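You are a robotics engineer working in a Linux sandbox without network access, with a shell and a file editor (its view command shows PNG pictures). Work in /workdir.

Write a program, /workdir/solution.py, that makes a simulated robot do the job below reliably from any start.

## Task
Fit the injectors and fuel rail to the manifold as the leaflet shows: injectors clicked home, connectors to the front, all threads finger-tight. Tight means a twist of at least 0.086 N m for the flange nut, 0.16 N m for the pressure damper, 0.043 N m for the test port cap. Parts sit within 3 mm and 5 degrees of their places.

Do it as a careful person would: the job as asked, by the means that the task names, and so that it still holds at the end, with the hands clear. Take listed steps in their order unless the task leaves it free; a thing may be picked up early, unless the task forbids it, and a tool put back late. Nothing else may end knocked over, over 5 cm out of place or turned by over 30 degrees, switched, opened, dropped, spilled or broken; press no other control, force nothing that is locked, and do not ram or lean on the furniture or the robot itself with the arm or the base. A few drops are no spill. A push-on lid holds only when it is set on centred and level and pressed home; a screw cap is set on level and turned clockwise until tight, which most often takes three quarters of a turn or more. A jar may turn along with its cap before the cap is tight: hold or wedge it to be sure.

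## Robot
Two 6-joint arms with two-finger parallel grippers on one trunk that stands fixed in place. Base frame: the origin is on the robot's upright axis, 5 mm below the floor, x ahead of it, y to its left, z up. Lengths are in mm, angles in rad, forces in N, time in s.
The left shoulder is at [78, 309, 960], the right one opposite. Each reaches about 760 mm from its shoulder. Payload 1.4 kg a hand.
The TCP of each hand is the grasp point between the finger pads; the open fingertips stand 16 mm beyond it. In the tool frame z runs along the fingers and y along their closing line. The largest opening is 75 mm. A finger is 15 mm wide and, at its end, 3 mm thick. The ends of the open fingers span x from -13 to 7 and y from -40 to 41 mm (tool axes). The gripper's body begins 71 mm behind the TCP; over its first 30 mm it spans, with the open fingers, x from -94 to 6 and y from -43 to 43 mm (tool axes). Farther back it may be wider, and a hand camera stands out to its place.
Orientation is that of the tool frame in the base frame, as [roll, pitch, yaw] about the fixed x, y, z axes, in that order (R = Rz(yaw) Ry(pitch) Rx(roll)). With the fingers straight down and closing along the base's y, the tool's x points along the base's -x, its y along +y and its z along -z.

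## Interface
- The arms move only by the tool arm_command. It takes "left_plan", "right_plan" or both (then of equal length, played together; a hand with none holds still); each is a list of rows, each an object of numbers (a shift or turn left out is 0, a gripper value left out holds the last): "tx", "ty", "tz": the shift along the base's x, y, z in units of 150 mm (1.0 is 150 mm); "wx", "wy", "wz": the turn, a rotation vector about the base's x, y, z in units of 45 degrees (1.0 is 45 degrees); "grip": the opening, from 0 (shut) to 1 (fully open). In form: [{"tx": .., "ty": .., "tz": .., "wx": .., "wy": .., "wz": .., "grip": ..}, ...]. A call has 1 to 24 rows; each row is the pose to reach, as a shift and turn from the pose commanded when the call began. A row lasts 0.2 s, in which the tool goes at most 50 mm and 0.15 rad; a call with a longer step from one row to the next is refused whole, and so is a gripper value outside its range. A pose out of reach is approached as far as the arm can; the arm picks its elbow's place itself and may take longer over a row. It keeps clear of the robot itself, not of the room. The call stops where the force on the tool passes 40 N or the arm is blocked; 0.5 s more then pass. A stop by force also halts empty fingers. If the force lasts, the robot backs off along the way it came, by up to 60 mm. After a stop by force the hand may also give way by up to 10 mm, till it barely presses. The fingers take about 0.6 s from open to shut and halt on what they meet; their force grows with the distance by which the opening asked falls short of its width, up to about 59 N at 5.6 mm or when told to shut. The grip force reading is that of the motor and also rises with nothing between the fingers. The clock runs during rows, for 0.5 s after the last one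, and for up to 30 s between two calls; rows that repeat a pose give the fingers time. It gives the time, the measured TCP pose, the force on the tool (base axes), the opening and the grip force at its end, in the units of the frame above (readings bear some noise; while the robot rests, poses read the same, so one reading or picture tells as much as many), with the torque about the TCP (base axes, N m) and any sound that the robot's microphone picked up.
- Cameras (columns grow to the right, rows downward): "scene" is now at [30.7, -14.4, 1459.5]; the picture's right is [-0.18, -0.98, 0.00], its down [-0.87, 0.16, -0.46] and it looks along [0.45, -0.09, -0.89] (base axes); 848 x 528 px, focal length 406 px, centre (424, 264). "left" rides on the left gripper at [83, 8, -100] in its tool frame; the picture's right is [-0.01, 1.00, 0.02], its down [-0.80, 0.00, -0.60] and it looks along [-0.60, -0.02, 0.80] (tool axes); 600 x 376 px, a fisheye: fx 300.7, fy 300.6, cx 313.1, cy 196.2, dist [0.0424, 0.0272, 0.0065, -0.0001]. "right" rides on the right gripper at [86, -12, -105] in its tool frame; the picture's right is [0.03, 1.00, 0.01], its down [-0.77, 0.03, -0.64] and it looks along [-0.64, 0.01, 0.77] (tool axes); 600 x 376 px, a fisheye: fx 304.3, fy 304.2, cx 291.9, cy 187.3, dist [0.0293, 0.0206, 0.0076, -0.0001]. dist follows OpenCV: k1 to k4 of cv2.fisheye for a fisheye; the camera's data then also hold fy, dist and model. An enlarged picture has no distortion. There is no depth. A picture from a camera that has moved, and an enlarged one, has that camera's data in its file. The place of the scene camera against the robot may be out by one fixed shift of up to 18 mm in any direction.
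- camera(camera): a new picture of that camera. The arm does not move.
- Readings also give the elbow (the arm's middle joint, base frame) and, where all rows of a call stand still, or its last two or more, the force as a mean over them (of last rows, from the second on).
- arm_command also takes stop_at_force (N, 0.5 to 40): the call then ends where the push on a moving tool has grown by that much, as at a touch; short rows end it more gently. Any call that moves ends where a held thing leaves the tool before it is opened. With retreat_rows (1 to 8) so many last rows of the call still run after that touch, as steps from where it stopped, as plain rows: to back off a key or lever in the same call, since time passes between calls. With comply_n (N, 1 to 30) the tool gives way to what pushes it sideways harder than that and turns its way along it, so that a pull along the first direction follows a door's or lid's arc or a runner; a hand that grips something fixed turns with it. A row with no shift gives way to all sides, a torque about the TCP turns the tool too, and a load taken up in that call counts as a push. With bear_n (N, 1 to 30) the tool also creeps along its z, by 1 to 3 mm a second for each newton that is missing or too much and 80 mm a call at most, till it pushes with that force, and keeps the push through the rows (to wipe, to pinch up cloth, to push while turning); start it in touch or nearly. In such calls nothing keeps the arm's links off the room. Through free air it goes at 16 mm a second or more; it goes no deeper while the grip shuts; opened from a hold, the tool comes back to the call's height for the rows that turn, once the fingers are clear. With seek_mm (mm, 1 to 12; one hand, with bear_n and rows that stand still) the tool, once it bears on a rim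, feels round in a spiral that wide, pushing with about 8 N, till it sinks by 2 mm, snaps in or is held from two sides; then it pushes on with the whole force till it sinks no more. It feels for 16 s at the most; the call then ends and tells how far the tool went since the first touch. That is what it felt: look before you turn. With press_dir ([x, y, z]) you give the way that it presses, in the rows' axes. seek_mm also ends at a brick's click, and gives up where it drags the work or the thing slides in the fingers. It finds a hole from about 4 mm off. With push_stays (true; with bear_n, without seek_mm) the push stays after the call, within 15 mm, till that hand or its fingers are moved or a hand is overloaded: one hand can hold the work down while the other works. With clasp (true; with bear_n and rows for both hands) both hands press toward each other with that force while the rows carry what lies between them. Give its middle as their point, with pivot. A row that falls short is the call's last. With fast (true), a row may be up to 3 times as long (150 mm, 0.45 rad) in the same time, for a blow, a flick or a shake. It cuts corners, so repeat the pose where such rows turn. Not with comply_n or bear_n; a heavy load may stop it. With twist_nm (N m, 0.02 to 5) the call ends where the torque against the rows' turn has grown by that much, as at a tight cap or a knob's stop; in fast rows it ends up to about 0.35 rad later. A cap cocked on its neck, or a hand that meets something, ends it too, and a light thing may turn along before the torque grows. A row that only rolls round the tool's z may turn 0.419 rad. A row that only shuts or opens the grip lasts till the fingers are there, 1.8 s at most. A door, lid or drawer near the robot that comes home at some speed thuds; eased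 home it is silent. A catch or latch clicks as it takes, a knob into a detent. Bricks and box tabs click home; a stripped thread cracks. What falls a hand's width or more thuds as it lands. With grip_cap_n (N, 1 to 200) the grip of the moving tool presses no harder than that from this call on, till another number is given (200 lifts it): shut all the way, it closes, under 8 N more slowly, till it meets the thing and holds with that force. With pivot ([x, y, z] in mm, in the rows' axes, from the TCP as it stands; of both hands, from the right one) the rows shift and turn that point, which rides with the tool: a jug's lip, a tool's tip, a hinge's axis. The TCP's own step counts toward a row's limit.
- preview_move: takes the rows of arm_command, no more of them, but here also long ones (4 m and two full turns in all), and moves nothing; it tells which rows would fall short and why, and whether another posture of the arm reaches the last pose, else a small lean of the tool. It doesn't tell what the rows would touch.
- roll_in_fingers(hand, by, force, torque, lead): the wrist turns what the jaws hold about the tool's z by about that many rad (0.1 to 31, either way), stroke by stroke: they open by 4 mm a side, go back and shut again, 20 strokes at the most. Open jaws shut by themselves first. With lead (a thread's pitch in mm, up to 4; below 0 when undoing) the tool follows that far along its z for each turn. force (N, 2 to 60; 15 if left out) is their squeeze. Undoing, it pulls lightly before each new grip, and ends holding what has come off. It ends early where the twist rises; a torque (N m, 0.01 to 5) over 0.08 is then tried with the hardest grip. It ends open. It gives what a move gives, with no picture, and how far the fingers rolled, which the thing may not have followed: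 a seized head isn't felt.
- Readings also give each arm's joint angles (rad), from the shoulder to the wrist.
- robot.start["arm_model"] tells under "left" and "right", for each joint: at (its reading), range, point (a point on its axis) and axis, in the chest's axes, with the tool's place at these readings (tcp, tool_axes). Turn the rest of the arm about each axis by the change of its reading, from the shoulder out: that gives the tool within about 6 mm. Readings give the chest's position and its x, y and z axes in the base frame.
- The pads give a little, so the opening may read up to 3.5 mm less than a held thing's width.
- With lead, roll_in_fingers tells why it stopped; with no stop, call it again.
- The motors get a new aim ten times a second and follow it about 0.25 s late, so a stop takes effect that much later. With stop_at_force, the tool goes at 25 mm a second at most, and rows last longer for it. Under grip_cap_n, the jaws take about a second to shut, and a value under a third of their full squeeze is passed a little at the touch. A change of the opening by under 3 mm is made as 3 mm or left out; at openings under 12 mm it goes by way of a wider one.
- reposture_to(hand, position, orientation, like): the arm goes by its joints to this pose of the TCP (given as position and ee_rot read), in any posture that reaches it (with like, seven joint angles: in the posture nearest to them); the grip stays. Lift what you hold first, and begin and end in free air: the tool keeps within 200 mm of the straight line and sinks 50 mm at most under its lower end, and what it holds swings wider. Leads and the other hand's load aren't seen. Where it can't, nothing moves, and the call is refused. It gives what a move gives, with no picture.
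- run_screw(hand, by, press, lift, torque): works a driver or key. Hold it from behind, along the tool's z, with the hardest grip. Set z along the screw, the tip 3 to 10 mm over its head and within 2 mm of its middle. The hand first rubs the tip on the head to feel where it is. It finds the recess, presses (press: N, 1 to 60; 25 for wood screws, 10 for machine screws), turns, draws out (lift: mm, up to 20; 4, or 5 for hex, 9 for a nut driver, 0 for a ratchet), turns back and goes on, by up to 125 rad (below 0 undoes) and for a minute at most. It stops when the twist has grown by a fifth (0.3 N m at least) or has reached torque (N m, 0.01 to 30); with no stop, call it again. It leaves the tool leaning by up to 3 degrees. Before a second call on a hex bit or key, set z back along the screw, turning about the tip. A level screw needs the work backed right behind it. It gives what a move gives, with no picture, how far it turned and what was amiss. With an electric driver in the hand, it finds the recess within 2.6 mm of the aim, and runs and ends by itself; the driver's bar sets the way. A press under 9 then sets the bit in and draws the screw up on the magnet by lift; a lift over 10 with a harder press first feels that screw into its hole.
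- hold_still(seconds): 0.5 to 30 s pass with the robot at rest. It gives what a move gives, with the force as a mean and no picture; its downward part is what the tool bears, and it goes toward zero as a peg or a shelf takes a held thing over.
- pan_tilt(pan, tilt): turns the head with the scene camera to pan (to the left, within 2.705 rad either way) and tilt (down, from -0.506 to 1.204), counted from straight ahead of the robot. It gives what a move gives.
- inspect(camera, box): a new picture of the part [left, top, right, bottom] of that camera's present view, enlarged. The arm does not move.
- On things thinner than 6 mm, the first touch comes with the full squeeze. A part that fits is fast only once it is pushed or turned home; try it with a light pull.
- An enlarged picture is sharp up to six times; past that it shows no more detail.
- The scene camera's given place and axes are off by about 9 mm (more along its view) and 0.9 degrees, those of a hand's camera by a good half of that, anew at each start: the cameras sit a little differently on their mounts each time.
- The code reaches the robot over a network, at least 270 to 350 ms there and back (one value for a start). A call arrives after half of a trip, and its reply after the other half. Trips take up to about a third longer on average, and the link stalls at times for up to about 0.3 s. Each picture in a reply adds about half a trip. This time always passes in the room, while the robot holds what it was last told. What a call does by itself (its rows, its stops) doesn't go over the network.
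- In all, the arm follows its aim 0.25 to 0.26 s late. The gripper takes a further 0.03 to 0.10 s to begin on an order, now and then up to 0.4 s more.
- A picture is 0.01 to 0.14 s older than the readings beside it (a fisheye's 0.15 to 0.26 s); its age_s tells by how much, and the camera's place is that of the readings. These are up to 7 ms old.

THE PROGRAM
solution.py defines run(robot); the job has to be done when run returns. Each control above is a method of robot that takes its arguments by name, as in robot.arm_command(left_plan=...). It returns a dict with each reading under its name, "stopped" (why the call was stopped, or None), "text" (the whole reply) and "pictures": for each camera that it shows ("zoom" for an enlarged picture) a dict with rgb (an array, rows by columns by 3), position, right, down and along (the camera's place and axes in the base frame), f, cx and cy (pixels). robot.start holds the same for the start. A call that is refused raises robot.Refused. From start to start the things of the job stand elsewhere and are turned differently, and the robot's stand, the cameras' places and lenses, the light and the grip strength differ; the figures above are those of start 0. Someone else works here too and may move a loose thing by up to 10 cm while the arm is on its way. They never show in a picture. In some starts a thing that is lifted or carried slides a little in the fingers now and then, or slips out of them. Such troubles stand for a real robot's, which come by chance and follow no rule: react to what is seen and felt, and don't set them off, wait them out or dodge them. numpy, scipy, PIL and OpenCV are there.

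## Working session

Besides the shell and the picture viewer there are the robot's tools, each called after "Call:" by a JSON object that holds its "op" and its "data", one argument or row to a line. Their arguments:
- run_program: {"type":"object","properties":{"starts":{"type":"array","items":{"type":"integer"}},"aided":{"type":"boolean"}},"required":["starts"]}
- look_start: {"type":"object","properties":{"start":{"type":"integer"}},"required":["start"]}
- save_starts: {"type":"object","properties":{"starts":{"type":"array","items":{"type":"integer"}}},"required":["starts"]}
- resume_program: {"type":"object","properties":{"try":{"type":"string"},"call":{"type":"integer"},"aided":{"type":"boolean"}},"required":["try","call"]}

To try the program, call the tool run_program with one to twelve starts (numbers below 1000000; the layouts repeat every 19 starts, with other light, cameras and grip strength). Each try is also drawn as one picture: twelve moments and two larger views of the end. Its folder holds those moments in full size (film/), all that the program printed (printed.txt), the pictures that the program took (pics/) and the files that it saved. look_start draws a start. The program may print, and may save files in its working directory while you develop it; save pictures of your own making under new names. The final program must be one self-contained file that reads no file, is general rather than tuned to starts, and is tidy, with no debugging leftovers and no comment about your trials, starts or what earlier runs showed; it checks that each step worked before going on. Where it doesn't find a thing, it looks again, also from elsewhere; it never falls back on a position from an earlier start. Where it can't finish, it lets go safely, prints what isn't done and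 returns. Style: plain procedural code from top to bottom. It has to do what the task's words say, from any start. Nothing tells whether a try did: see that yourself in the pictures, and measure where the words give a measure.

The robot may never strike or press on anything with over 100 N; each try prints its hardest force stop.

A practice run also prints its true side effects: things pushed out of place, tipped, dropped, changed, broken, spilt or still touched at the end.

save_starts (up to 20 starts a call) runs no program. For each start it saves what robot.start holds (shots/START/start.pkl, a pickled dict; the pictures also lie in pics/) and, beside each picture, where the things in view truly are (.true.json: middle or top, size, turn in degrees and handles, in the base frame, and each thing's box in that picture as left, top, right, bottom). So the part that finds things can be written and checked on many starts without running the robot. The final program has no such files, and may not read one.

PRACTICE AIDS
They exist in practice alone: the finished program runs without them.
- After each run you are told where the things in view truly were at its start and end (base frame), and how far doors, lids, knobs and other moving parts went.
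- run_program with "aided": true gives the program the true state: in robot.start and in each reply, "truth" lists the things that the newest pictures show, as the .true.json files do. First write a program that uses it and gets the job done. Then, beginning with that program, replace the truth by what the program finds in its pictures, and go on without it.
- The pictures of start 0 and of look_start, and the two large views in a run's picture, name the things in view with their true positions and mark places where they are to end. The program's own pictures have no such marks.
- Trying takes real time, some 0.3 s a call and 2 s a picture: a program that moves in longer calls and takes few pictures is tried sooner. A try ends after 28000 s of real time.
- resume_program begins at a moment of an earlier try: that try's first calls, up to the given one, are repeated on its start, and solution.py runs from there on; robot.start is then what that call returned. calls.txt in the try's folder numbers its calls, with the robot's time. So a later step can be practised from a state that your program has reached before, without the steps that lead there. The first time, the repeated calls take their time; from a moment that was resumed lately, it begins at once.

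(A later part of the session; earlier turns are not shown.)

```bash
cd /workdir && cat src/40_arm.py src/50_move.py
```

```text
# ---------------------------------------------------------------- the arms and their calibration

JOINT_RANGE = np.array([[-2.583, 3.019], [-1.536, 2.059], [0.035, 3.054], [-1.536, 1.536], [0.035, 3.107], [-2.059, 2.059]])
MID_JOINTS = np.array([0, 0.7, 1.2, 1.2, 1.57, 0])
FOREARM = np.hypot(60, 245)
PLAY = 0.14 * DEG  # how far the arm trails the motor of its first joint, either way

# The state that the pictures teach: the bench's pose in the base frame, the scene camera's mount, and for each arm its joints'
# offsets, slopes and sag, a drift of the tool that is forgotten as the arm moves on, its camera's and its own mount, and how far
# it overreaches when it is stretched out.
BLOCK = {'left': slice(10, 48), 'right': slice(48, 86)}
DRIFT = np.r_[0.6, 0.6, 0.6, 0.13 * DEG, 0.13 * DEG, 0.13 * DEG]
ARM_MEAN = np.r_[np.zeros(12), np.array([0, 0.2, 1.5, 3, 3, 2]) * DEG / 1000, np.zeros(20)]
ARM_SPREAD = np.r_[np.array([0.6, 0.7, 0.7, 2.5, 2, 2]) * DEG, np.ones(6) * 0.2 * DEG, np.array([0, 0.7, 1, 2, 2, 2]) * DEG / 1000,
                   DRIFT, 5, 5, 9, np.ones(3) * 0.4 * DEG, 9, 4, 4, np.ones(3) * 0.35 * DEG, 4, 6]
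STATE_SPREAD = np.r_[40, 40, 25, 5 * DEG, 7, 7, 12, np.ones(3) * 0.7 * DEG, ARM_SPREAD, ARM_SPREAD]


def shoulder(hand):
    return np.array([60, 300 * SIDE[hand], 960.0])


def forward(hand, q):
    """The tool's frame in the base frame, and the lever of the hand's weight about each joint."""
    s, q = SIDE[hand], np.transpose(q)
    links = [(rz(-s * q[0]), (0, 0, -s), (20, 0, 0)), (ry(q[1]), (0, 1, 0), (0, 0, 264)), (ry(q[2]), (0, 1, 0), (-60, 0, 245)),
             (ry(q[3]), (0, 1, 0), (0, 0, 73.6)), (rx(s * (np.pi / 2 - q[4])), (-s, 0, 0), (0, 0, 0)), (rz(-s * q[5]), (0, 0, -s), (44, 0, 166.7))]
    p, R, points, axes = shoulder(hand), np.eye(3), [], []
    for turn, axis, link in links:
        points.append(p)
        axes.append(R @ axis)
        R = R @ turn
        p = p + R @ link
    weight = p + R @ [-30, 0, -80]
    return frame(p, R), np.stack([-np.cross(axis, weight - point)[..., 2] for axis, point in zip(axes, points)], -1)


def inverse(hand, T):
    """The joint angles for tool frames in the base frame; toward those that are too far off, the arm is stretched out."""
    s = SIDE[hand]
    x, y, z = np.moveaxis(apply(T, (-44, 0, -166.7)) - shoulder(hand), -1, 0)
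    swing = np.arctan2(y, x)
    ahead, left = (np.cos(a)[..., None] * T[..., 0, :3] + np.sin(a)[..., None] * T[..., 1, :3] for a in (swing, swing + np.pi / 2))
    pitch = np.arctan2(ahead[..., 2], T[..., 2, 2]) % (2 * np.pi)
    out, up = np.hypot(x, y) - 20 - 73.6 * np.sin(pitch), z - 73.6 * np.cos(pitch)
    bend = np.clip((out ** 2 + up ** 2 - 264 ** 2 - FOREARM ** 2) / (2 * 264 * FOREARM), -1, 0.99)
    lift = np.arctan2(out, up) - np.arctan2(FOREARM * np.sqrt(1 - bend ** 2), 264 + FOREARM * bend)
    elbow = np.arccos(bend) + np.arctan2(60, 245)
    return np.stack([-s * swing, lift, elbow, pitch - lift - elbow, np.pi / 2 + s * np.arcsin(np.clip(left[..., 2], -1, 1)),
                     -s * np.arctan2(left[..., 0], left[..., 1])], -1)


def joints(hand):
    """The joint readings, the first of them as finely as the pose tells it."""
    q = np.delete(np.array(W.reading[hand + '_joint angles'], float), 2)
    wrist = apply(read_pose(hand), (-44, 0, -166.7)) - shoulder(hand)
    return np.r_[q[0] + wrap(-SIDE[hand] * heading(wrist) - q[0], np.pi), q[1:]]


def read_pose(hand):
    return frame(W.reading[hand + '_position'], Rotation.from_euler('xyz', W.reading[hand + '_ee_rot']).as_matrix())


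def opening(hand):
    return W.reading[hand + '_gripper_width']


def push(hand):
    return np.array(W.reading[hand + '_ft_force'])


def drift_of(hand):
    return np.arange(len(W.x))[BLOCK[hand]][18:24]


def bench(x=None):
    x = W.x if x is None else x
    return frame(x[:3], rz(x[3]))


def footing(hand, x):
    """The base frame as an arm has it, in the bench frame."""
    return inv(bench(x)) @ twist(x[BLOCK[hand]][30:36], shoulder(hand))


def joint_errors(hand, q, x):
    offset, slope, sag = x[BLOCK[hand]][:18].reshape(3, 6)
    return offset + slope * (q - MID_JOINTS) + sag * forward(hand, q)[1]


def stretched(q):
    return np.clip((0.85 - q[..., 2]) / 0.35, 0, 1.1)


def overreach(hand, swing, x):
    """How much farther than it should an arm reaches with its elbow straight, and which way."""
    return x[BLOCK[hand]][36] + x[BLOCK[hand]][37] * (swing - 0.5), rz(-SIDE[hand] * swing) @ [1, 0, 0.15]


def tool_at(hand, q, x):
    """Where the tool truly is at the joint readings q, under the state x."""
    amount, way = overreach(hand, q[..., 0], x)
    return footing(hand, x) @ frame((stretched(q) * amount)[..., None] * way) @ forward(hand, q + joint_errors(hand, q, x))[0] @ twist(x[BLOCK[hand]][18:24])


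def tool(hand, x=None):
    """Where the tool truly is now; the pose reads finer than the joints do."""
    q = joints(hand)
    return tool_at(hand, q + np.eye(6)[0] * W.slack[hand], W.x if x is None else x) @ inv(forward(hand, q)[0]) @ read_pose(hand)


def rough_joints(hand, T):
    """About the joint readings for each of the poses T."""
    T = inv(footing(hand, W.x)) @ T
    amount, way = overreach(hand, inverse(hand, T)[..., 0], W.x)
    return inverse(hand, frame(np.maximum(0, -amount)[..., None] * way) @ T) - joint_errors(hand, MID_JOINTS, W.x)


def joints_for(hand, T):
    """The joint readings at which the tool is truly at T."""
    q = rough_joints(hand, T)
    for _ in range(3):
        here, *near = tool_at(hand, q + 1e-5 * np.eye(7, 6, -1), W.x)
        step = np.linalg.solve(np.array([gap(here, pose) for pose in near]).T / 1e-5, gap(here, T))
        q = q + step / max(1, 10 * abs(step).max(), -step[2] / max(q[2] - 0.35, 1e-6))
    return q


def mount(hand, x=None):
    return W.mounts[hand] @ twist((W.x if x is None else x)[BLOCK[hand]][24:30])


def eye(camera, x=None):
    x = W.x if x is None else x
    return inv(bench(x)) @ W.head @ twist(x[4:10]) if camera == 'scene' else tool(camera, x) @ mount(camera, x)


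def stated_pose(pic):
    return frame(pic['position'], Rotation.from_matrix(np.c_[pic['right'], pic['down'], pic['along']]).as_matrix())


def command(name, **arguments):
    """Calls the robot, keeps its readings and forgets as much of each tool's drift as its move calls for."""
    before = {hand: joints(hand) for hand in SIDE}
    pushed = {hand: push(hand) for hand in SIDE}
    try:
        W.reading = {**W.reading, **getattr(W.robot, name)(**arguments)}
    except W.robot.Refused as refusal:
        raise Trouble(f'the robot refused a call: {refusal}')
    for hand in SIDE:
        if W.held[hand] and 'snap' in W.reading['text']:
            W.held[hand].clicked = True
        W.slack[hand] = np.clip(W.slack[hand] - joints(hand)[0] + before[hand][0], -PLAY, PLAY)
        if hand + '_plan' in arguments or arguments.get('hand') == hand:
            far = np.exp(-norm(joints(hand) - before[hand]) / 0.8)
            load = norm(push(hand) - pushed[hand])
            kept = 0.75 * far
            drift = drift_of(hand)
            W.x[drift] *= far
            W.P[drift] *= kept
            W.P[:, drift] *= kept
            W.P[drift, drift] += ((1 - kept ** 2) * (1 + 3 * stretched(joints(hand))) + (load / 6) ** 2) * DRIFT ** 2
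    return W.reading


def snap(camera, point=None, span=0):
    """A picture, enlarged to span mm around point if one is given."""
    if point is None:
        pic = command('camera', camera=camera)['pictures'][camera]
    else:
        lens, T = W.lenses[camera], eye(camera)
        size = np.array(lens['rgb'].shape[1::-1])
        half = np.clip(lens['f'] * span / norm(point - T[:3, 3]), 60, size[1]) / 2 * np.array([size[0] / size[1] if camera == 'scene' else 1, 1])
        middle = np.clip(project({**lens, 'T': T}, point)[0], half, size - half)
        pic = command('inspect', camera=camera, box=[int(v) for v in np.r_[middle - half, middle + half]])['pictures']['zoom']
    if camera in SIDE:  # a joint may have crept since the last move
        T = stated_pose(pic) @ inv(W.mounts[camera])
        W.reading[camera + '_position'], W.reading[camera + '_ee_rot'] = T[:3, 3], Rotation.from_matrix(T[:3, :3]).as_euler('xyz')
    return {**pic, 'T': eye(camera)}


def learn(where, shape, pic, pivot, blockers, least=0.3):
    """Updates the state from a picture of a shape; where(x) is the camera's pose in the shape's frame under the state x."""
    seen_from = where(W.x)
    steps = np.diag(STATE_SPREAD * 1e-4 + 1e-12)
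    J = np.array([untwist(seen_from @ inv(where(W.x + step)), pivot) / step.sum() for step in steps]).T
    S = J @ W.P @ J.T + loose(0.1, 0.02) ** 2
    fit = search(shape, np.eye(4), [{**pic, 'T': seen_from}], np.linalg.cholesky(S), pivot, blockers)
    good = fit.quality > least and fit.count > 60 and norm(fit.x) < 7
    DEBUG('learn', fit, pivot, good)
    if good:
        gain = W.P @ J.T @ inv(S)
        for _ in range(3):
            W.x = W.x + gain @ untwist(fit.T @ where(W.x) @ inv(seen_from), pivot)
        W.P = W.P - gain @ (S - fit.spread) @ gain.T
    return good


def own_hand(hand):
    """The solids of a hand, which hide things from its camera."""
    solids = finger_shape(opening(hand) - 1)['solids'] + finger_shape(opening(hand) + 2)['solids'] + [PALM]
    return moved({'edges': np.zeros((0, 4, 3)), 'solids': solids}, tool(hand))['solids']


# ---------------------------------------------------------------- room to move

# Upright prisms with round corners: middle x and y, half lengths of the inner rectangle, radius of the corners, top.
FIXED = np.array([(39, 0, 70, 195, 0, 14), (20, 0, 38, 172, 0, 25), (97.1, 0, 5.1, 161, 0, 70), (97.1, 0, 3, 159, 0, 72.8)]
                 + [(18.7, 245, 90, 18.3, 0, 23.5), (18.7, 245, 105, 8, 0, 5), (-106, -10, 20, 83, 0, 5)] + [(-106, y, 19, 7, 0, 40) for y in (-71, 51)]
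                 + [row for y in BOSSES for row in [(0, y, 0, 0, 15, BOSS_TOP), (68, y, 24, 0, 18, 67), (45, y, 0, 0, 18, 55)]]
                 + [row for x, y in STUDS for row in [(x, y, 0, 0, 10.5, POST_TOP), (x, y, 0, 0, 4, STUD_TOP)]])
# Upright posts that cover a part: a point of the part, a radius, and how far the top is over that point.
POSTS = {kind: [(0, 0, height / 2, radius, height / 2)] for kind, (radius, height) in SIZES.items()}
POSTS['injector'] = [(0, 0, 8, 8, 5), (0, 0, 26, 10.6, 10.6), (0, 0, 42, 10.6, 10.6), (0, 0, 56, 7, 7), (0, 0, 66, 7, 7), (18, 0, 45, 9, 8)]
POSTS['rail'] = ([(0, y, 24.5, 12, 10) for y in range(-150, 151, 12)] + [(x, y, 31, 13, 3) for x in (22, 38) for y in (-88, 88)]
                 + [(0, -136, 40, 7, 6.5), (0, 130, 40, 4, 6), (0, 168, 24.5, 8, 8), (0, 182, 24.5, 7, 5)])


def obstacles(without=(), also=()):
    rows = []
    for part in W.parts + list(also):
        if part.T is not None and not any(part is other for other in without):
            for *point, radius, over in POSTS[part.kind]:
                x, y, z = apply(part.T, point)
                if part.T[2, 2] < 0.9 and part.kind != 'injector':
                    radius, over = np.hypot(radius, over), radius
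                rows.append((x, y, 0, 0, radius, z + over))
    return np.r_[FIXED, np.reshape(rows, (-1, 6))]


def hand_points(width):
    """Points on a hand, in the tool's frame, each with the room that it is to be given."""
    points = []
    for z in [16, 12, 8, 3, -3, -10, -18, -26, -34, -42, -50, -58, -66]:
        back, outer = np.interp(z, [-50, -42, -30, -12, 16], [-93, -65, -46, -30, -5]), np.interp(z, [-55, -12, 16], [24, 6.6, 2])
        for x in np.linspace(back, 7, 3 + int((16 - z) / 9)):
            points += [(x, s * (width / 2 + y), z, max(0, 5 - z) / 15) for s in (-1, 1) for y in (0, outer)]
    points += [(x, y, -73, 6) for x in np.linspace(-92, 4, 8) for y in np.linspace(-1, 1, 7) * max(41, width / 2 + 22)]
    points += [(x, y, -88, 8) for x in (-90, -44, 2) for y in (-39, 0, 39)] + [(-86, 0, -104, 22)]
    points += [(-44, 0, z, 34) for z in range(-105, -190, -20)]
    points += [(x, 0, -122, 11) for x in range(-10, 75, 12)] + [(84, y, -122, 19) for y in (-11, 11)]
    return np.array(points)


# Balls that cover the motors at the wrist, in the frame of the link that bears them.
WRIST = np.array([(x, y, z, 25) for x in (-78, -52) for y in (-14, 14) for z in (-14, 14)]
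                 + [(x, y, z, 27) for x in (-14, 14) for y in (-22, 22) for z in (-90, -58, -20)], float)


def wrist_frame(hand, T):
    """The frame of the wrist's link for each of the tool's frames T."""
    middle = apply(T, (-44, 0, -166.7))
    swing = heading((middle - apply(inv(bench()), shoulder(hand))).T).T
    return frame(middle, rz(swing) @ ry(np.arctan2(np.cos(swing) * T[..., 0, 2] + np.sin(swing) * T[..., 1, 2], T[..., 2, 2])))


def clearance(points, T, things):
    """How much more room than they need the points have, up to 20 mm, when carried by each of the frames T."""
    P = apply(T, points[:, :3]).astype(np.float32)
    x, y, z = np.moveaxis(apply(bench().astype(np.float32), P), -1, 0).reshape(3, -1)
    trunk = np.maximum(np.maximum(x - 184, z - 905), abs(y) - 470)
    x, y, z = np.moveaxis(apply(inv(W.leaflet).astype(np.float32), P), -1, 0).reshape(3, -1)
    leaflet = np.maximum(np.maximum(0.5 * z - 0.87 * x, z - 262), abs(y) - 210) - 5
    x, y, z = np.moveaxis(P, -1, 0).reshape(3, -1)
    room = np.minimum(z, np.minimum(trunk, leaflet))
    reach = np.resize(points[:, 3].astype(np.float32) + 20, len(x))
    for mx, my, hx, hy, radius, top in things if len(x) else []:
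        if abs(np.clip(mx, x.min(), x.max()) - mx) < hx + radius + 60 and abs(np.clip(my, y.min(), y.max()) - my) < hy + radius + 60:
            i = np.flatnonzero((abs(x - np.float32(mx)) - reach < hx + radius) & (abs(y - np.float32(my)) - reach < hy + radius))
            dx, dy, above = abs(x[i] - mx) - hx, abs(y[i] - my) - hy, z[i] - top
            aside = np.where((dx > 0) & (dy > 0), np.hypot(dx, dy), np.maximum(dx, dy)) - radius
            room[i] = np.minimum(room[i], np.where((aside > 0) & (above > 0), np.hypot(aside, above), np.maximum(aside, above)))
    return np.minimum((room.reshape(P.shape[:-1]) - points[:, 3]).min(-1), 20)


def room_for(hand, points, T, things):
    return np.minimum(clearance(points, T, things), clearance(WRIST, wrist_frame(hand, T), things))


def strain(hand, T):
    """How awkward each of the poses T is for an arm: 0 is easy, infinite is out of reach."""
    q = rough_joints(hand, T)
    spare = np.minimum(q - JOINT_RANGE[:, 0], JOINT_RANGE[:, 1] - q) - [0.1, 0.1, 0.45, 0.06, 0.3, 0.06]
    cost = (np.maximum(0, 1 - spare / 0.4) ** 2).sum(-1) + 0.3 * (q[..., 4] - np.pi / 2) ** 2
    return np.where(np.all(spare > 0, axis=-1), cost, np.inf)


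# ---------------------------------------------------------------- moving

DOWN = np.diag([-1.0, 1, -1])
PAD = np.array([2.5, 0, 12])  # the point between the fingertips that a part is held at
LIFTS = np.r_[-120:-10:20, -8, 0, 8, 20:110:20, 130:290:30]


def row(step, width=None):
    values = dict(zip(['tx', 'ty', 'tz', 'wx', 'wy', 'wz'], map(float, np.r_[step[:3] / 150, step[3:] / (np.pi / 4)])))
    return values if width is None else {**values, 'grip': float(np.clip(width / 75, 0, 1))}


def follow(hand, path, **options):
    """Takes a hand through a list of joint readings. Tells whether nothing stopped it."""
    poses = [read_pose(hand)] + [forward(hand, q)[0] for q in path]
    for k in range(0, len(path), 24):
        rows = [row(gap(poses[k], T)) for T in poses[k + 1:k + 25]]
        if command('arm_command', **{hand + '_plan': rows}, **options)['stopped']:
            return False
    return True


def glide(hand, T, within=2.0):
    """Takes a hand straight to T, and goes after what it falls short by. Tells whether it got there."""
    most = max(norm(push(hand)) + 8, 16)
    for attempt in range(4):
        q, short = joints_for(hand, T), gap(tool(hand), T)
        if attempt and max(norm(short[:3]), 100 * norm(short[3:]) - 1) < within + 0.15 * attempt:
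            break
        swing = q[0] - W.slack[hand] - joints(hand)[0]
        q[0] += np.sign(swing) * PLAY if abs(swing) > PLAY / 3 else -W.slack[hand]
        step = gap(read_pose(hand), forward(hand, q)[0])
        rows = int(np.clip(np.ceil(max(norm(step[:3]) / 15, norm(step[3:]) / 0.12)), 1, 24))
        stopped = command('arm_command', **{hand + '_plan': [row(step * k / rows) for k in range(1, rows + 1)]})['stopped']
        DEBUG('glide', hand, T)
        if stopped or norm(push(hand)) > most:
            return False
    return norm(gap(tool(hand), T)[:3]) < within + 3


def carried_points(hand, width):
    points = hand_points(width)
    if W.held[hand]:
        corners = apply(W.held[hand].in_hand, SHAPES[W.held[hand].kind]['edges'][::9, 0])
        points = np.r_[points, np.c_[corners, np.zeros(len(corners))]]
    return points


def rows_apart(A, B):
    """How many rows it takes from each of the frames A to those in B."""
    turn = np.arccos(np.clip(((A * B)[:, :3, :3].sum((1, 2)) - 1) / 2, -1, 1))
    return np.maximum(norm((A - B)[:, :3, 3], axis=1) / 42, turn / 0.135) + 1e-6


def ways_between(hand, q0, q1):
    """Joint readings that swing a tool round its shoulder from q0 to q1, by stage and by how much it is lifted."""
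    share = (1 - np.cos(np.linspace(0, np.pi, 8 + int(14 * norm((q1 - q0) * (2, 2, 1, 1, 1, 1)))))) / 2
    T = forward(hand, q0 + share[:, None] * (q1 - q0))[0]
    x, y, z = (T[[0, -1], :3, 3] - shoulder(hand)).T
    out, swing, up = (a + share * (b - a) for a, b in (np.hypot(x, y), np.arctan2(y, x), z))
    T[:, :3, 3] = shoulder(hand) + np.c_[out * np.cos(swing), out * np.sin(swing), up]
    return np.clip(inverse(hand, raised(T[:, None], LIFTS[:, None])), JOINT_RANGE[:, 0] + 0.03, JOINT_RANGE[:, 1] - 0.03)


def route(hand, q0, q1, points):
    """Joint readings, a row apart, that take the points on a hand from q0 to q1: slowly near things, and low with a part in the hand."""
    things, Q, carrying = obstacles(), ways_between(hand, q0, q1), W.held[hand] is not None
    a, b = KDTree(np.indices(Q.shape[:2]).reshape(2, -1).T).query_pairs(1.5, output_type='ndarray').T
    Q = Q.reshape(-1, 6)
    first, last = ends = list(LIFTS).index(0) + np.array([0, len(Q) - len(LIFTS)])
    Q[ends] = q0, q1
    T = tool_at(hand, Q, W.x)
    room = room_for(hand, points, T, things)
    cost = 1 + ((20 - room) / 4) ** 2 + 100 * np.maximum(0, -room) + carrying * np.maximum(0, T[:, 2, 3]) / 15
    graph = csr_matrix((rows_apart(T[a], T[b]) * (cost[a] + cost[b]), (a, b)), shape=(len(Q), len(Q)))
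    for _ in range(30):
        before, path = dijkstra(graph, False, first, True)[1], [last]
        while path[0] != first:
            path.insert(0, before[path[0]])
        q = np.concatenate([np.linspace(Q[i], Q[j], 4, endpoint=False) for i, j in zip(path, path[1:])] + [[q1]])
        poses = tool_at(hand, q, W.x)
        spare = room_for(hand, points, poses, things)
        needed = np.minimum(5, np.min(room[ends] - 1.5 + norm(poses[:, None, :3, 3] - T[ends, :3, 3], axis=2) / 20, axis=1))
        if np.all(spare >= needed):
            rows = np.r_[0, np.cumsum(rows_apart(poses[:-1], poses[1:]) / np.clip(spare[1:] / 18, 0.35, 0.6 if carrying else 1))]
            return np.transpose([np.interp(np.linspace(0, rows[-1], int(rows[-1]) + 2)[1:], rows, joint) for joint in q.T])
        for k in np.unique(np.flatnonzero(spare < needed) // 4):
            graph[min(path[k:k + 2]), max(path[k:k + 2])] += 1e4
    raise Trouble('no free way for the arm')


def swing_to(hand, q, width=None):
    if width is not None and opening(hand) > width + 3:
        set_jaws(hand, width)
    if not follow(hand, route(hand, joints(hand), q, carried_points(hand, opening(hand)))):
        raise Trouble('the arm was stopped on its way')
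    if width is not None and abs(opening(hand) - width) > 2:
        set_jaws(hand, width)


def park(hand):
    """Folds an arm away, out to its side."""
    q = inverse(hand, frame((130, 550 * SIDE[hand], 1030), rz(1.3 * SIDE[hand]) @ DOWN))
    if norm(joints(hand) - q) > 0.1:
        swing_to(hand, q)


def travel(hand, goal, width=None):
    """Takes a hand to the frame or joint readings goal, with the other arm out of the way."""
    park('left' if hand == 'right' else 'right')
    swing_to(hand, goal if goal.ndim == 1 else joints_for(hand, goal), width)


def set_jaws(hand, width, force=200):
    return command('arm_command', **{hand + '_plan': [row(np.zeros(6), width)]}, grip_cap_n=force)
```

```bash
cd /workdir && cat src/60_see.py src/65_find.py
```

```text
# ---------------------------------------------------------------- looking

MIDDLE = np.array([40, 0, 40.0])  # of the manifold
LANDMARKS = np.array([(x, y, 55.0) for x in (0, 90) for y in BOSSES])
SPIN = {'seal': 0.01, 'spacer': 0.01, 'cap': 0.01, 'nut': 20, 'damper': 20, 'injector': 3, 'rail': 1}  # doubt of a turn about the axis


def placed(parts):
    return [moved(SHAPES[part.kind], part.T) for part in parts if part.T is not None]


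def middle_of(part, T=None):
    return apply(part.T if T is None else T, (0, 0, SIZES[part.kind][1] / 2))


def grounded(kind, T):
    """The poses T of a part, each taken up or down till the part rests on the bench."""
    return raised(T, -apply(T, SHAPES[kind]['edges'][:, 0])[..., 2].min(-1, keepdims=True))


def on_bench(part):
    return part.T[2, 3] < grounded(part.kind, part.T)[2, 3] + 3


def scenery(at=np.inf):
    """The solids of all that stands on the bench, but for a part that has its middle at the given point."""
    others = [part for part in W.parts if part.T is not None and norm(middle_of(part) - at) > 6]
    return sum([shape['solids'] for shape in [MANIFOLD, moved(LEAFLET, W.leaflet)] + placed(others)], [])


def blockers(hand, without=None):
    """All that hides things from a hand's camera, but for the manifold and the part without."""
    solids = own_hand(hand) + sum([shape['solids'] for shape in placed(part for part in W.parts if part is not without)], [])
    if W.held[hand] and W.held[hand] is not without:
        solids += moved(SHAPES[W.held[hand].kind], tool(hand) @ W.held[hand].in_hand)['solids']
    return solids


def take_bearings(hand, pivot):
    """Learns from a picture of the manifold where the hand is."""
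    pic, drift, kept = snap(hand), drift_of(hand), W.P.copy()
    for doubt in (0, 5):
        W.P[drift, drift] += (doubt * DRIFT) ** 2
        if learn(lambda x: eye(hand, x), MANIFOLD, pic, pivot, blockers(hand), 0.38):
            return True
    W.P = kept
    return False


def view_poses(hand, target, farthest, floor):
    """Random poses that a hand can take, clear of all things and of the height floor, with its camera toward target."""
    azimuth, lean, tilt, right, down, distance = W.random.uniform((-np.pi, -0.7, -0.5, -0.5, -0.4, 130), (np.pi, 0.7, 0.9, 0.5, 0.05, farthest), (2500, 6)).T
    R = rz(azimuth) @ rx(lean) @ ry(-tilt) @ DOWN
    sight = apply(mount(hand), unit(np.c_[right, down, np.ones(len(R))]) * distance[:, None])
    T = frame(target - np.einsum('nij,nj->ni', R, sight), R)
    T = T[strain(hand, T) < 1.5]
    return T[room_for(hand, hand_points(75), T, np.r_[obstacles(), [(200, 0, 400, 700, 0, floor)]]) > 12]


def shares_seen(hand, T, P, solids, wide):
    """For each of the poses T, the share of the points that a hand's camera sees, out to so wide a view."""
    carried = apply(inv(T), P).reshape(-1, 3)
    x, y, z = apply(inv(mount(hand)), carried).T
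    seen = (abs(x) < wide * z) & (abs(y) < 0.58 * z) & ~hidden(carried, mount(hand)[:3, 3], finger_shape(75)['solids'] + [PALM])
    seen[seen] = ~hidden(np.tile(P, (len(T), 1))[seen], np.repeat((T @ mount(hand))[:, :3, 3], len(P), 0)[seen], solids)
    return seen.reshape(len(T), len(P)).mean(1)


def face(P, hands=None):
    """Takes a hand to where its camera sees the points well, and the manifold too. Tells which hand, if any can."""
    options = []
    for hand in hands or W.hands:
        T = view_poses(hand, P.mean(0), 400, 80 if missing('injector') else 40)
        if len(T):
            sight = (T @ mount(hand))[:, :3, 3] - P.mean(0)
            share = shares_seen(hand, T, P[::1 + len(P) // 25], scenery(at=P.mean(0)), 0.7)
            merit = 3 * share + shares_seen(hand, T, LANDMARKS, [], 1.2) + unit(sight)[:, 2] - norm(sight, axis=1) / 300 - 0.3 * strain(hand, T)
            options += [(merit.max(), hand, T[merit.argmax()])] * int(share.max() > 0.15)
    if not options:
        return None
    _, hand, T = max(options, key=lambda option: option[0])
    travel(hand, T, 75)
    take_bearings(hand, P.mean(0))
    return hand


def calibrate(hand):
    """Learns how the camera sits from its own fingers, and the joints' errors from views of the manifold. Tells whether it could."""
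    T = np.concatenate([view_poses(hand, MIDDLE + (0, y, 0), 560, 110) for y in (-120, 0, 120)])
    T = T[shares_seen(hand, T, LANDMARKS, [], 1) > 0.6]
    if len(T) < 10:
        return False
    distance = norm((T @ mount(hand))[:, :3, 3] - MIDDLE, axis=1)
    views = rough_joints(hand, T[distance < max(340, np.percentile(distance, 30))])
    for width in (20, 45, 75):
        set_jaws(hand, width)
        learn(lambda x: mount(hand, x), finger_shape(opening(hand)), snap(hand, tool(hand)[:3, 3], 60 + width), np.zeros(3), [PALM])
    bent, straight = views[views[:, 2] >= min(0.85, np.median(views[:, 2]))], views[views[:, 2] < 0.62]
    chosen = [bent[norm(bent - np.median(bent, axis=0), axis=1).argmin()]]
    for _ in range(4):
        chosen.append(bent[np.min([norm(bent - q, axis=1) for q in chosen], axis=0).argmax()])
    if len(straight):
        chosen += [straight[straight[:, 0].argmin()], straight[straight[:, 0].argmax()]]
    good = 0
    for q in chosen:
        travel(hand, q)
        good += take_bearings(hand, MIDDLE)
    return good >= 3


def close_up(hand, part, T):
    return snap(hand) if part.kind == 'rail' else snap(hand, middle_of(part, T), 50 + SIZES[part.kind][1])


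def locate(hand, part, mm, lean, spin=1.0, least=0.35):
    """Fits a part that rests somewhere, within so many mm and degrees of its last place. Tells whether it is there."""
    spread = loose(mm, 0) + loose(0, (lean, lean, spin * SPIN[part.kind]), part.T[:3, :3])
    pic = close_up(hand, part, part.T)
    fit = fit_kind(part.kind, grounded(part.kind, part.T) if on_bench(part) else part.T, pic, spread, middle_of(part), blockers(hand, part) + MANIFOLD['solids'])
    DEBUG('locate', fit, part, pic)
    if fit.quality > least and fit.count > 25:
        part.T = fit.T
        return True
    return False


def held_pose(hand):
    return tool(hand) @ W.held[hand].in_hand


def locate_in_hand(hand):
    """Fits the part that a hand holds, which may have slid from where it was gripped. Tells whether it was made out."""
    part, T = W.held[hand], tool(hand)
    shape, pic, solids = SHAPES[part.kind], close_up(hand, part, held_pose(hand)), blockers(hand, part) + MANIFOLD['solids']
    if part.kind == 'seal':  # it squashes in the grip
        across = part.gripped[1, :3]
        shape = moved(shape, frame(R=np.eye(3) - np.outer(across, across) * (1 - min(1, (opening(hand) + 0.3) / 21.9))))
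    sight = unit(PAD - mount(hand)[:3, 3])
    shallow = np.eye(6)
    shallow[:3, :3] -= 0.85 * np.outer(sight, sight) * (part.kind in LOW)  # the size of a small part does not tell how far off it is

    def within(mm, degrees):
        spread = np.kron(np.eye(2), T[:3, :3]) @ shallow @ loose((mm, 0.4, mm), (0.7, degrees, 0.7))
        spin = np.r_[0, 0, 0, held_pose(hand)[:3, 2]] * min(SPIN[part.kind], 2.5 * mm) * DEG
        return search(shape, T @ part.gripped, [pic], np.linalg.cholesky(spread @ spread.T + np.outer(spin, spin)), apply(T, PAD), solids)

    fits = near, slid = within(1, 2), within(4, 10)
    fit = slid if slid.quality > near.quality + 0.06 else near
    if fit is slid and fit.quality > 0.3:
        part.gripped = inv(T) @ fit.T
    turn = plug_turn(fit.T, pic, solids) if part.kind == 'injector' else 0
    if abs(turn) > 4 * DEG:
        part.gripped = inv(T) @ fit.T @ frame(R=rz(turn))
        fit = within(1, 2)
    DEBUG('held', fit, part, pic, shape, fits)
    if fit.quality > 0.3 and fit.count > 25:
        part.in_hand = inv(T) @ fit.T
        return True
    return False


# ---------------------------------------------------------------- finding things

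# The colour of each kind and its spread: red less green, blue less green and brightness, as logarithms.
OPPONENTS = np.array([[1, -1, 0], [0, -1, 1], [1 / 3, 1 / 3, 1 / 3]])
COLOURS = {'injector': ((0.52, -0.52, 4.2), (0.13, 0.2, 0.3)), 'damper': ((0.19, -0.82, 4.5), (0.1, 0.2, 0.35)),
           'cap': ((-0.3, 0.37, 4.25), (0.2, 0.13, 0.4)), 'spacer': ((0.35, -0.32, 3.9), (0.1, 0.12, 0.28)),
           'seal': ((0.03, -0.08, 3.7), (0.08, 0.08, 0.2)), 'nut': ((0.04, -0.1, 4.4), (0.08, 0.08, 0.35))}
BENCH_EDGE = -201
PLAN = np.stack(np.meshgrid(np.arange(BENCH_EDGE + 6, 330, 3.0), np.arange(-591, 592, 3.0), [0.0], indexing='ij'), -1)[:, :, 0]


def grid_of_frames(xs, ys, yaws):
    x, y, yaw = (v.ravel() for v in np.meshgrid(xs, ys, yaws))
    return frame(np.c_[x, y, 0 * x], rz(yaw))


def means_under(pic, image, frames, points):
    """The mean of an image under the points, for each of the frames that carry them."""
    u, v = np.clip(project(pic, apply(frames, points).reshape(-1, 3)).round(), 0, np.array(image.shape[::-1]) - 1).astype(int).T
    return image[v, u].reshape(len(frames), -1).mean(1)


def plate_guesses(pic):
    """The likeliest poses of the manifold, from its blue plate, in a picture whose pose is given in the base frame."""
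    red, blue, _ = np.moveaxis(tones(pic) @ OPPONENTS.T, -1, 0)
    blueness = cv2.GaussianBlur(np.clip(4 * (blue - red - 0.1), 0, 1), (0, 0), 2.5)
    frames = raised(grid_of_frames(np.arange(200, 700, 12), np.arange(-480, 481, 16), np.arange(-64, 65, 4) * DEG), W.x[2])
    rim = [(-24, y, 7) for y in range(-180, 181, 40)] + [(x, y, 7) for x in (0, 35, 70) for y in (-184, 184)] + [(72, y, 7) for y in (-88, 0, 88)]
    around = [(-60, y, 0) for y in (-150, 0, 150)] + [(x, y, 0) for x in (-24, 70) for y in (-225, 225)] + [(15, y, 18) for y in (-110, 0, 110)]
    frames = frames[np.argsort(means_under(pic, blueness, frames, around) - means_under(pic, blueness, frames, rim))]
    for _ in range(3):
        yield frames[0]
        frames = frames[norm(frames[:, :3, 3] - frames[0, :3, 3], axis=1) > 40]


def find_manifold():
    """Finds the bench frame with the scene camera, which turns about if it has to."""
    for pan in (None, -0.6, 0.6):
        if pan is not None:
            command('pan_tilt', pan=pan, tilt=1.0)
        W.lenses['scene'] = snap('scene')
        W.head = stated_pose(W.lenses['scene'])
        for guess in plate_guesses({**W.lenses['scene'], 'T': W.head}):
            W.x[:4] = *guess[:3, 3], heading(guess[:3, 0])
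            if learn(lambda x: eye('scene', x), MANIFOLD, snap('scene', np.array([10, 30, 30.0]), 340), MIDDLE, arm_solids(), 0.4):
                return
    raise Trouble('the manifold is not to be seen')


def find_leaflet(pic):
    """The pose of the leaflet, from its white margin against the bench."""
    white = tones(pic).min(2)
    sheet = frame(UP * 4, ry(-np.pi / 3))
    T = frame((240, 0, 0))
    for x, y, yaw, insets in ((8, 14, 2.5, (5, 13)), (1.5, 2, 0.5, (3, 7))):
        frames = T @ grid_of_frames(np.arange(-14, 15) * x, np.arange(-16, 17) * y, np.arange(-9, 10) * yaw * DEG)
        margin, beyond = ([p for d in np.multiply(insets, side) for p in [(d, y, 0) for y in np.linspace(-190, 190, 8)]
                           + [(x, s * (210 - d), 0) for x in (20, 60, 100, 140) for s in (-1, 1)]] for side in (1, -1))
        T = frames[np.argmax(means_under(pic, white, frames @ sheet, margin) - means_under(pic, white, frames @ sheet, beyond))]
    return T


def arm_solids():
    """Rough solids around both arms."""
    cube = np.array([(x, y, z) for x in (-1, 1) for y in (-1, 1) for z in (-1, 1)]) * 50
    solids = []
    for hand in SIDE:
        chain = [shoulder(hand) - UP * 60, shoulder(hand), W.reading[hand + '_elbow'], *apply(read_pose(hand), [(-44, 0, -220), (-20, 0, -30)])]
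        solids += [hull(apply(inv(bench()), np.r_[a + cube, b + cube])) for a, b in zip(chain, chain[1:])]
    return solids


def body_points(kind, T):
    radius, height = SIZES[kind]
    a = np.arange(40) * 2.4
    return apply(T, np.c_[0.7 * radius * np.cos(a), 0.7 * radius * np.sin(a), np.linspace(0.15, 0.95, 40) * height])


def rests(kind, fallen):
    """The ways that a part can stand and, if it may have fallen, lie: its axes, and the spread of its turns about them."""
    lean, spin = (4, 16) if kind == 'injector' else (0.3, SPIN[kind])
    ways = [(rz(yaw * DEG), (lean, lean, spin)) for yaw in {'injector': range(0, 360, 60), 'nut': (0, 30)}.get(kind, [0])]
    if fallen or kind == 'injector':
        tilts = {'nut': [106], 'damper': [76, 101]}.get(kind, [90])
        rolls = (83, 150, 210, 277) if kind == 'injector' else [30]
        ways += [(rz(k * np.pi / 6) @ ry(tilt * DEG) @ rz(roll * DEG), (7, 7, spin)) for k in range(12) for tilt in tilts for roll in rolls]
        ways += [(rx(np.pi), (0.3, 0.3, spin))] * (kind in ('nut', 'cap', 'damper'))
    return ways


def spots(kind, pic, solids):
    """Points over the bench where a picture has a kind's colour and edges that run all ways, the best first."""
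    radius, height = SIZES[kind]
    P = PLAN + UP * min(0.8 * height, 30)
    uv = project(pic, P.reshape(-1, 3)).reshape(*P.shape[:2], 2)
    seen = shows(pic, P.reshape(-1, 3), solids).reshape(P.shape[:2])
    like = np.exp(-0.5 * (((lookup(tones(pic), uv) @ OPPONENTS.T - COLOURS[kind][0]) / COLOURS[kind][1]) ** 2).sum(-1))
    edges = lookup(cv2.GaussianBlur(np.maximum(np.dstack(edge_maps(pic, 1)[::2]) - 0.02, 0), (0, 0), 3), uv)
    near = cv2.GaussianBlur(np.dstack([seen, like, edges]) * seen[..., None], (0, 0), radius / 4)
    score = np.sqrt(near[..., 1] * near[..., 2:].min(-1) / (near[..., 0] + 0.05))
    peaks = (score >= cv2.dilate(score, np.ones((11, 11)))) & (score > 0.045)
    return P[peaks][np.argsort(-score[peaks])][:5]


def identify(kind, pic, spot, solids, fallen):
    """The best fit of a part of a kind in line with a spot, with its score and the share of the part that is in view."""
    shape, (radius, height), eye = SHAPES[kind], SIZES[kind], pic['T'][:3, 3]
    fits = []
    for R, turns in rests(kind, fallen):
        middle = R @ UP * 0.58 * height
        level = middle[2] - (shape['edges'][:, 0] @ R[2]).min()
        point = spot + (eye - spot) * (level - spot[2]) / (eye[2] - spot[2])
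        prior = loose((radius / 2, radius / 2, 0.7), 0) + loose(0, turns, R)
        fits.append((search(shape, frame(point - middle, R), [pic], prior, point, solids, 1), prior, point))
    fits.sort(key=lambda entry: -entry[0].quality * entry[0].count ** 0.3)
    fit = max((search(shape, fit.T, [pic], prior * 0.7, point, solids, 2) for fit, prior, point in fits[:3]), key=lambda fit: fit.quality * fit.count ** 0.3)
    P = body_points(kind, fit.T)
    seen = shows(pic, P, solids)
    fit.kind, fit.share, fit.score, fit.middle = kind, seen.mean(), 0, P.mean(0)
    coloured = P[16:26][seen[16:26]] if kind == 'injector' else P[seen]
    bolt = kind == 'nut' and norm(RACK_BOLTS - fit.middle[:2], axis=1).min() < 12
    if len(coloured) and fit.count > 15 and vacant(fit.middle) and not bolt:
        colour = OPPONENTS @ np.median(lookup(tones(pic), project(pic, coloured)[None])[0], axis=0)
        fit.score = fit.quality - 0.01 * (((colour - COLOURS[kind][0]) / COLOURS[kind][1]) ** 2).sum()
    DEBUG('identify', fit, pic)
    return fit


def vacant(point):
    """Whether a loose part could have its middle at a point."""
    return point[0] > BENCH_EDGE and all((planes @ np.r_[point, 1]).max() > 4 for planes, _, _ in scenery() + STAND)


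def missing(kind=None):
    return [part for part in W.parts if part.T is None and kind in (None, part.kind) and all(part is not held for held in W.held.values())]


def search_holders(pic, own):
    """Places the missing parts that stand in the rack or on the rail's stand; own are the robot's solids, which hide things."""
    for kind, place in [('rail', RAIL_STAND)] + [('injector', (x, y, 5)) for x, y in RACK_HOLES]:
        if missing(kind) and all(part.T is None or norm(part.T[:3, 3] - place) > 10 for part in W.parts):
            fit = fit_kind(kind, frame(place), pic, loose((2, 2, 0.7), (1, 1, SPIN[kind])), place + UP * 12, own + scenery(), 2)
            if fit.quality > 0.42 and fit.count > 100:
                missing(kind)[0].T = fit.T


def search_picture(pic, own, fallen):
    """Places the missing parts that a picture plainly shows, and gives the fits that need a closer look."""
    leads = []
    for kind in COLOURS:
        for spot in spots(kind, pic, own + scenery()) if missing(kind) else []:
            if missing(kind) and vacant(spot):
                fit = identify(kind, pic, spot, own + scenery(), fallen)
                if fit.score > 0.46 and fit.share > 0.7 and fit.T[2, 2] > 0.99 and kind != 'injector':
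                    missing(kind)[0].T = fit.T
                elif fit.score > 0.34:
                    leads.append(fit)
    return leads


def next_patch(cells, near):
    """The cells to look at next: a picture's worth, from the one closest to the point near."""
    first = cells[norm(cells - near, axis=1).argmin()]
    middle = cells[norm(cells - first, axis=1) < 190].mean(0)
    return first, cells[norm(cells - middle, axis=1) < max(140, norm(first - middle) + 1)]


def look_closely(part, T, fallen):
    """Has a close look at where a missing part may be, and places it if it is there."""
    hand, middle = face(body_points(part.kind, T)), body_points(part.kind, T).mean(0)
    if hand:
        fit = identify(part.kind, snap(hand, middle, 70 + SIZES[part.kind][1]), middle, own_hand(hand) + scenery(), fallen)
        if fit.score > 0.36 and fit.share > 0.4:
            part.T = fit.T


def survey(near, fallen=False):
    """Looks for the missing parts, from near a point outward: with the scene camera, then with the hands' where that does not see."""
    for hand in SIDE:
        park(hand)
    for point in ((-100, 20, 30), (20, 245, 40)):
        if missing('rail') or missing('injector'):
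            search_holders(snap('scene', np.array(point), 260), arm_solids())
    cells = PLAN[3::8, ::8].reshape(-1, 3) + UP * 8
    reached = np.min([norm((apply(bench(), cells) - shoulder(hand))[:, :2], axis=1) for hand in SIDE], axis=0) < 750
    cells = cells[reached & (clearance(np.zeros((1, 4)), frame(cells), FIXED) > 6)]
    in_view = shows({**W.lenses['scene'], 'T': eye('scene')}, cells, arm_solids() + scenery(), 12)
    leads = []
    for by_hand, cells in ((False, cells[in_view]), (True, cells[~in_view]), (True, cells[in_view])):
        for _ in range(16):
            while by_hand and leads:
                lead = leads.pop(np.argmax([lead.score for lead in leads]))
                if missing(lead.kind) and vacant(lead.middle):
                    look_closely(missing(lead.kind)[0], lead.T, fallen)
            if not missing() or not len(cells):
                break
            first, patch = next_patch(cells, near)
            camera = face(patch) if by_hand else 'scene'
            cells = cells[norm(cells - first, axis=1) > 40]
            if camera:
                pic, own = snap(camera, patch.mean(0), 300), own_hand(camera) if by_hand else arm_solids()
                leads += search_picture(pic, own, fallen)
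                cells = cells[~shows(pic, cells, own + scenery(), 20)]
```

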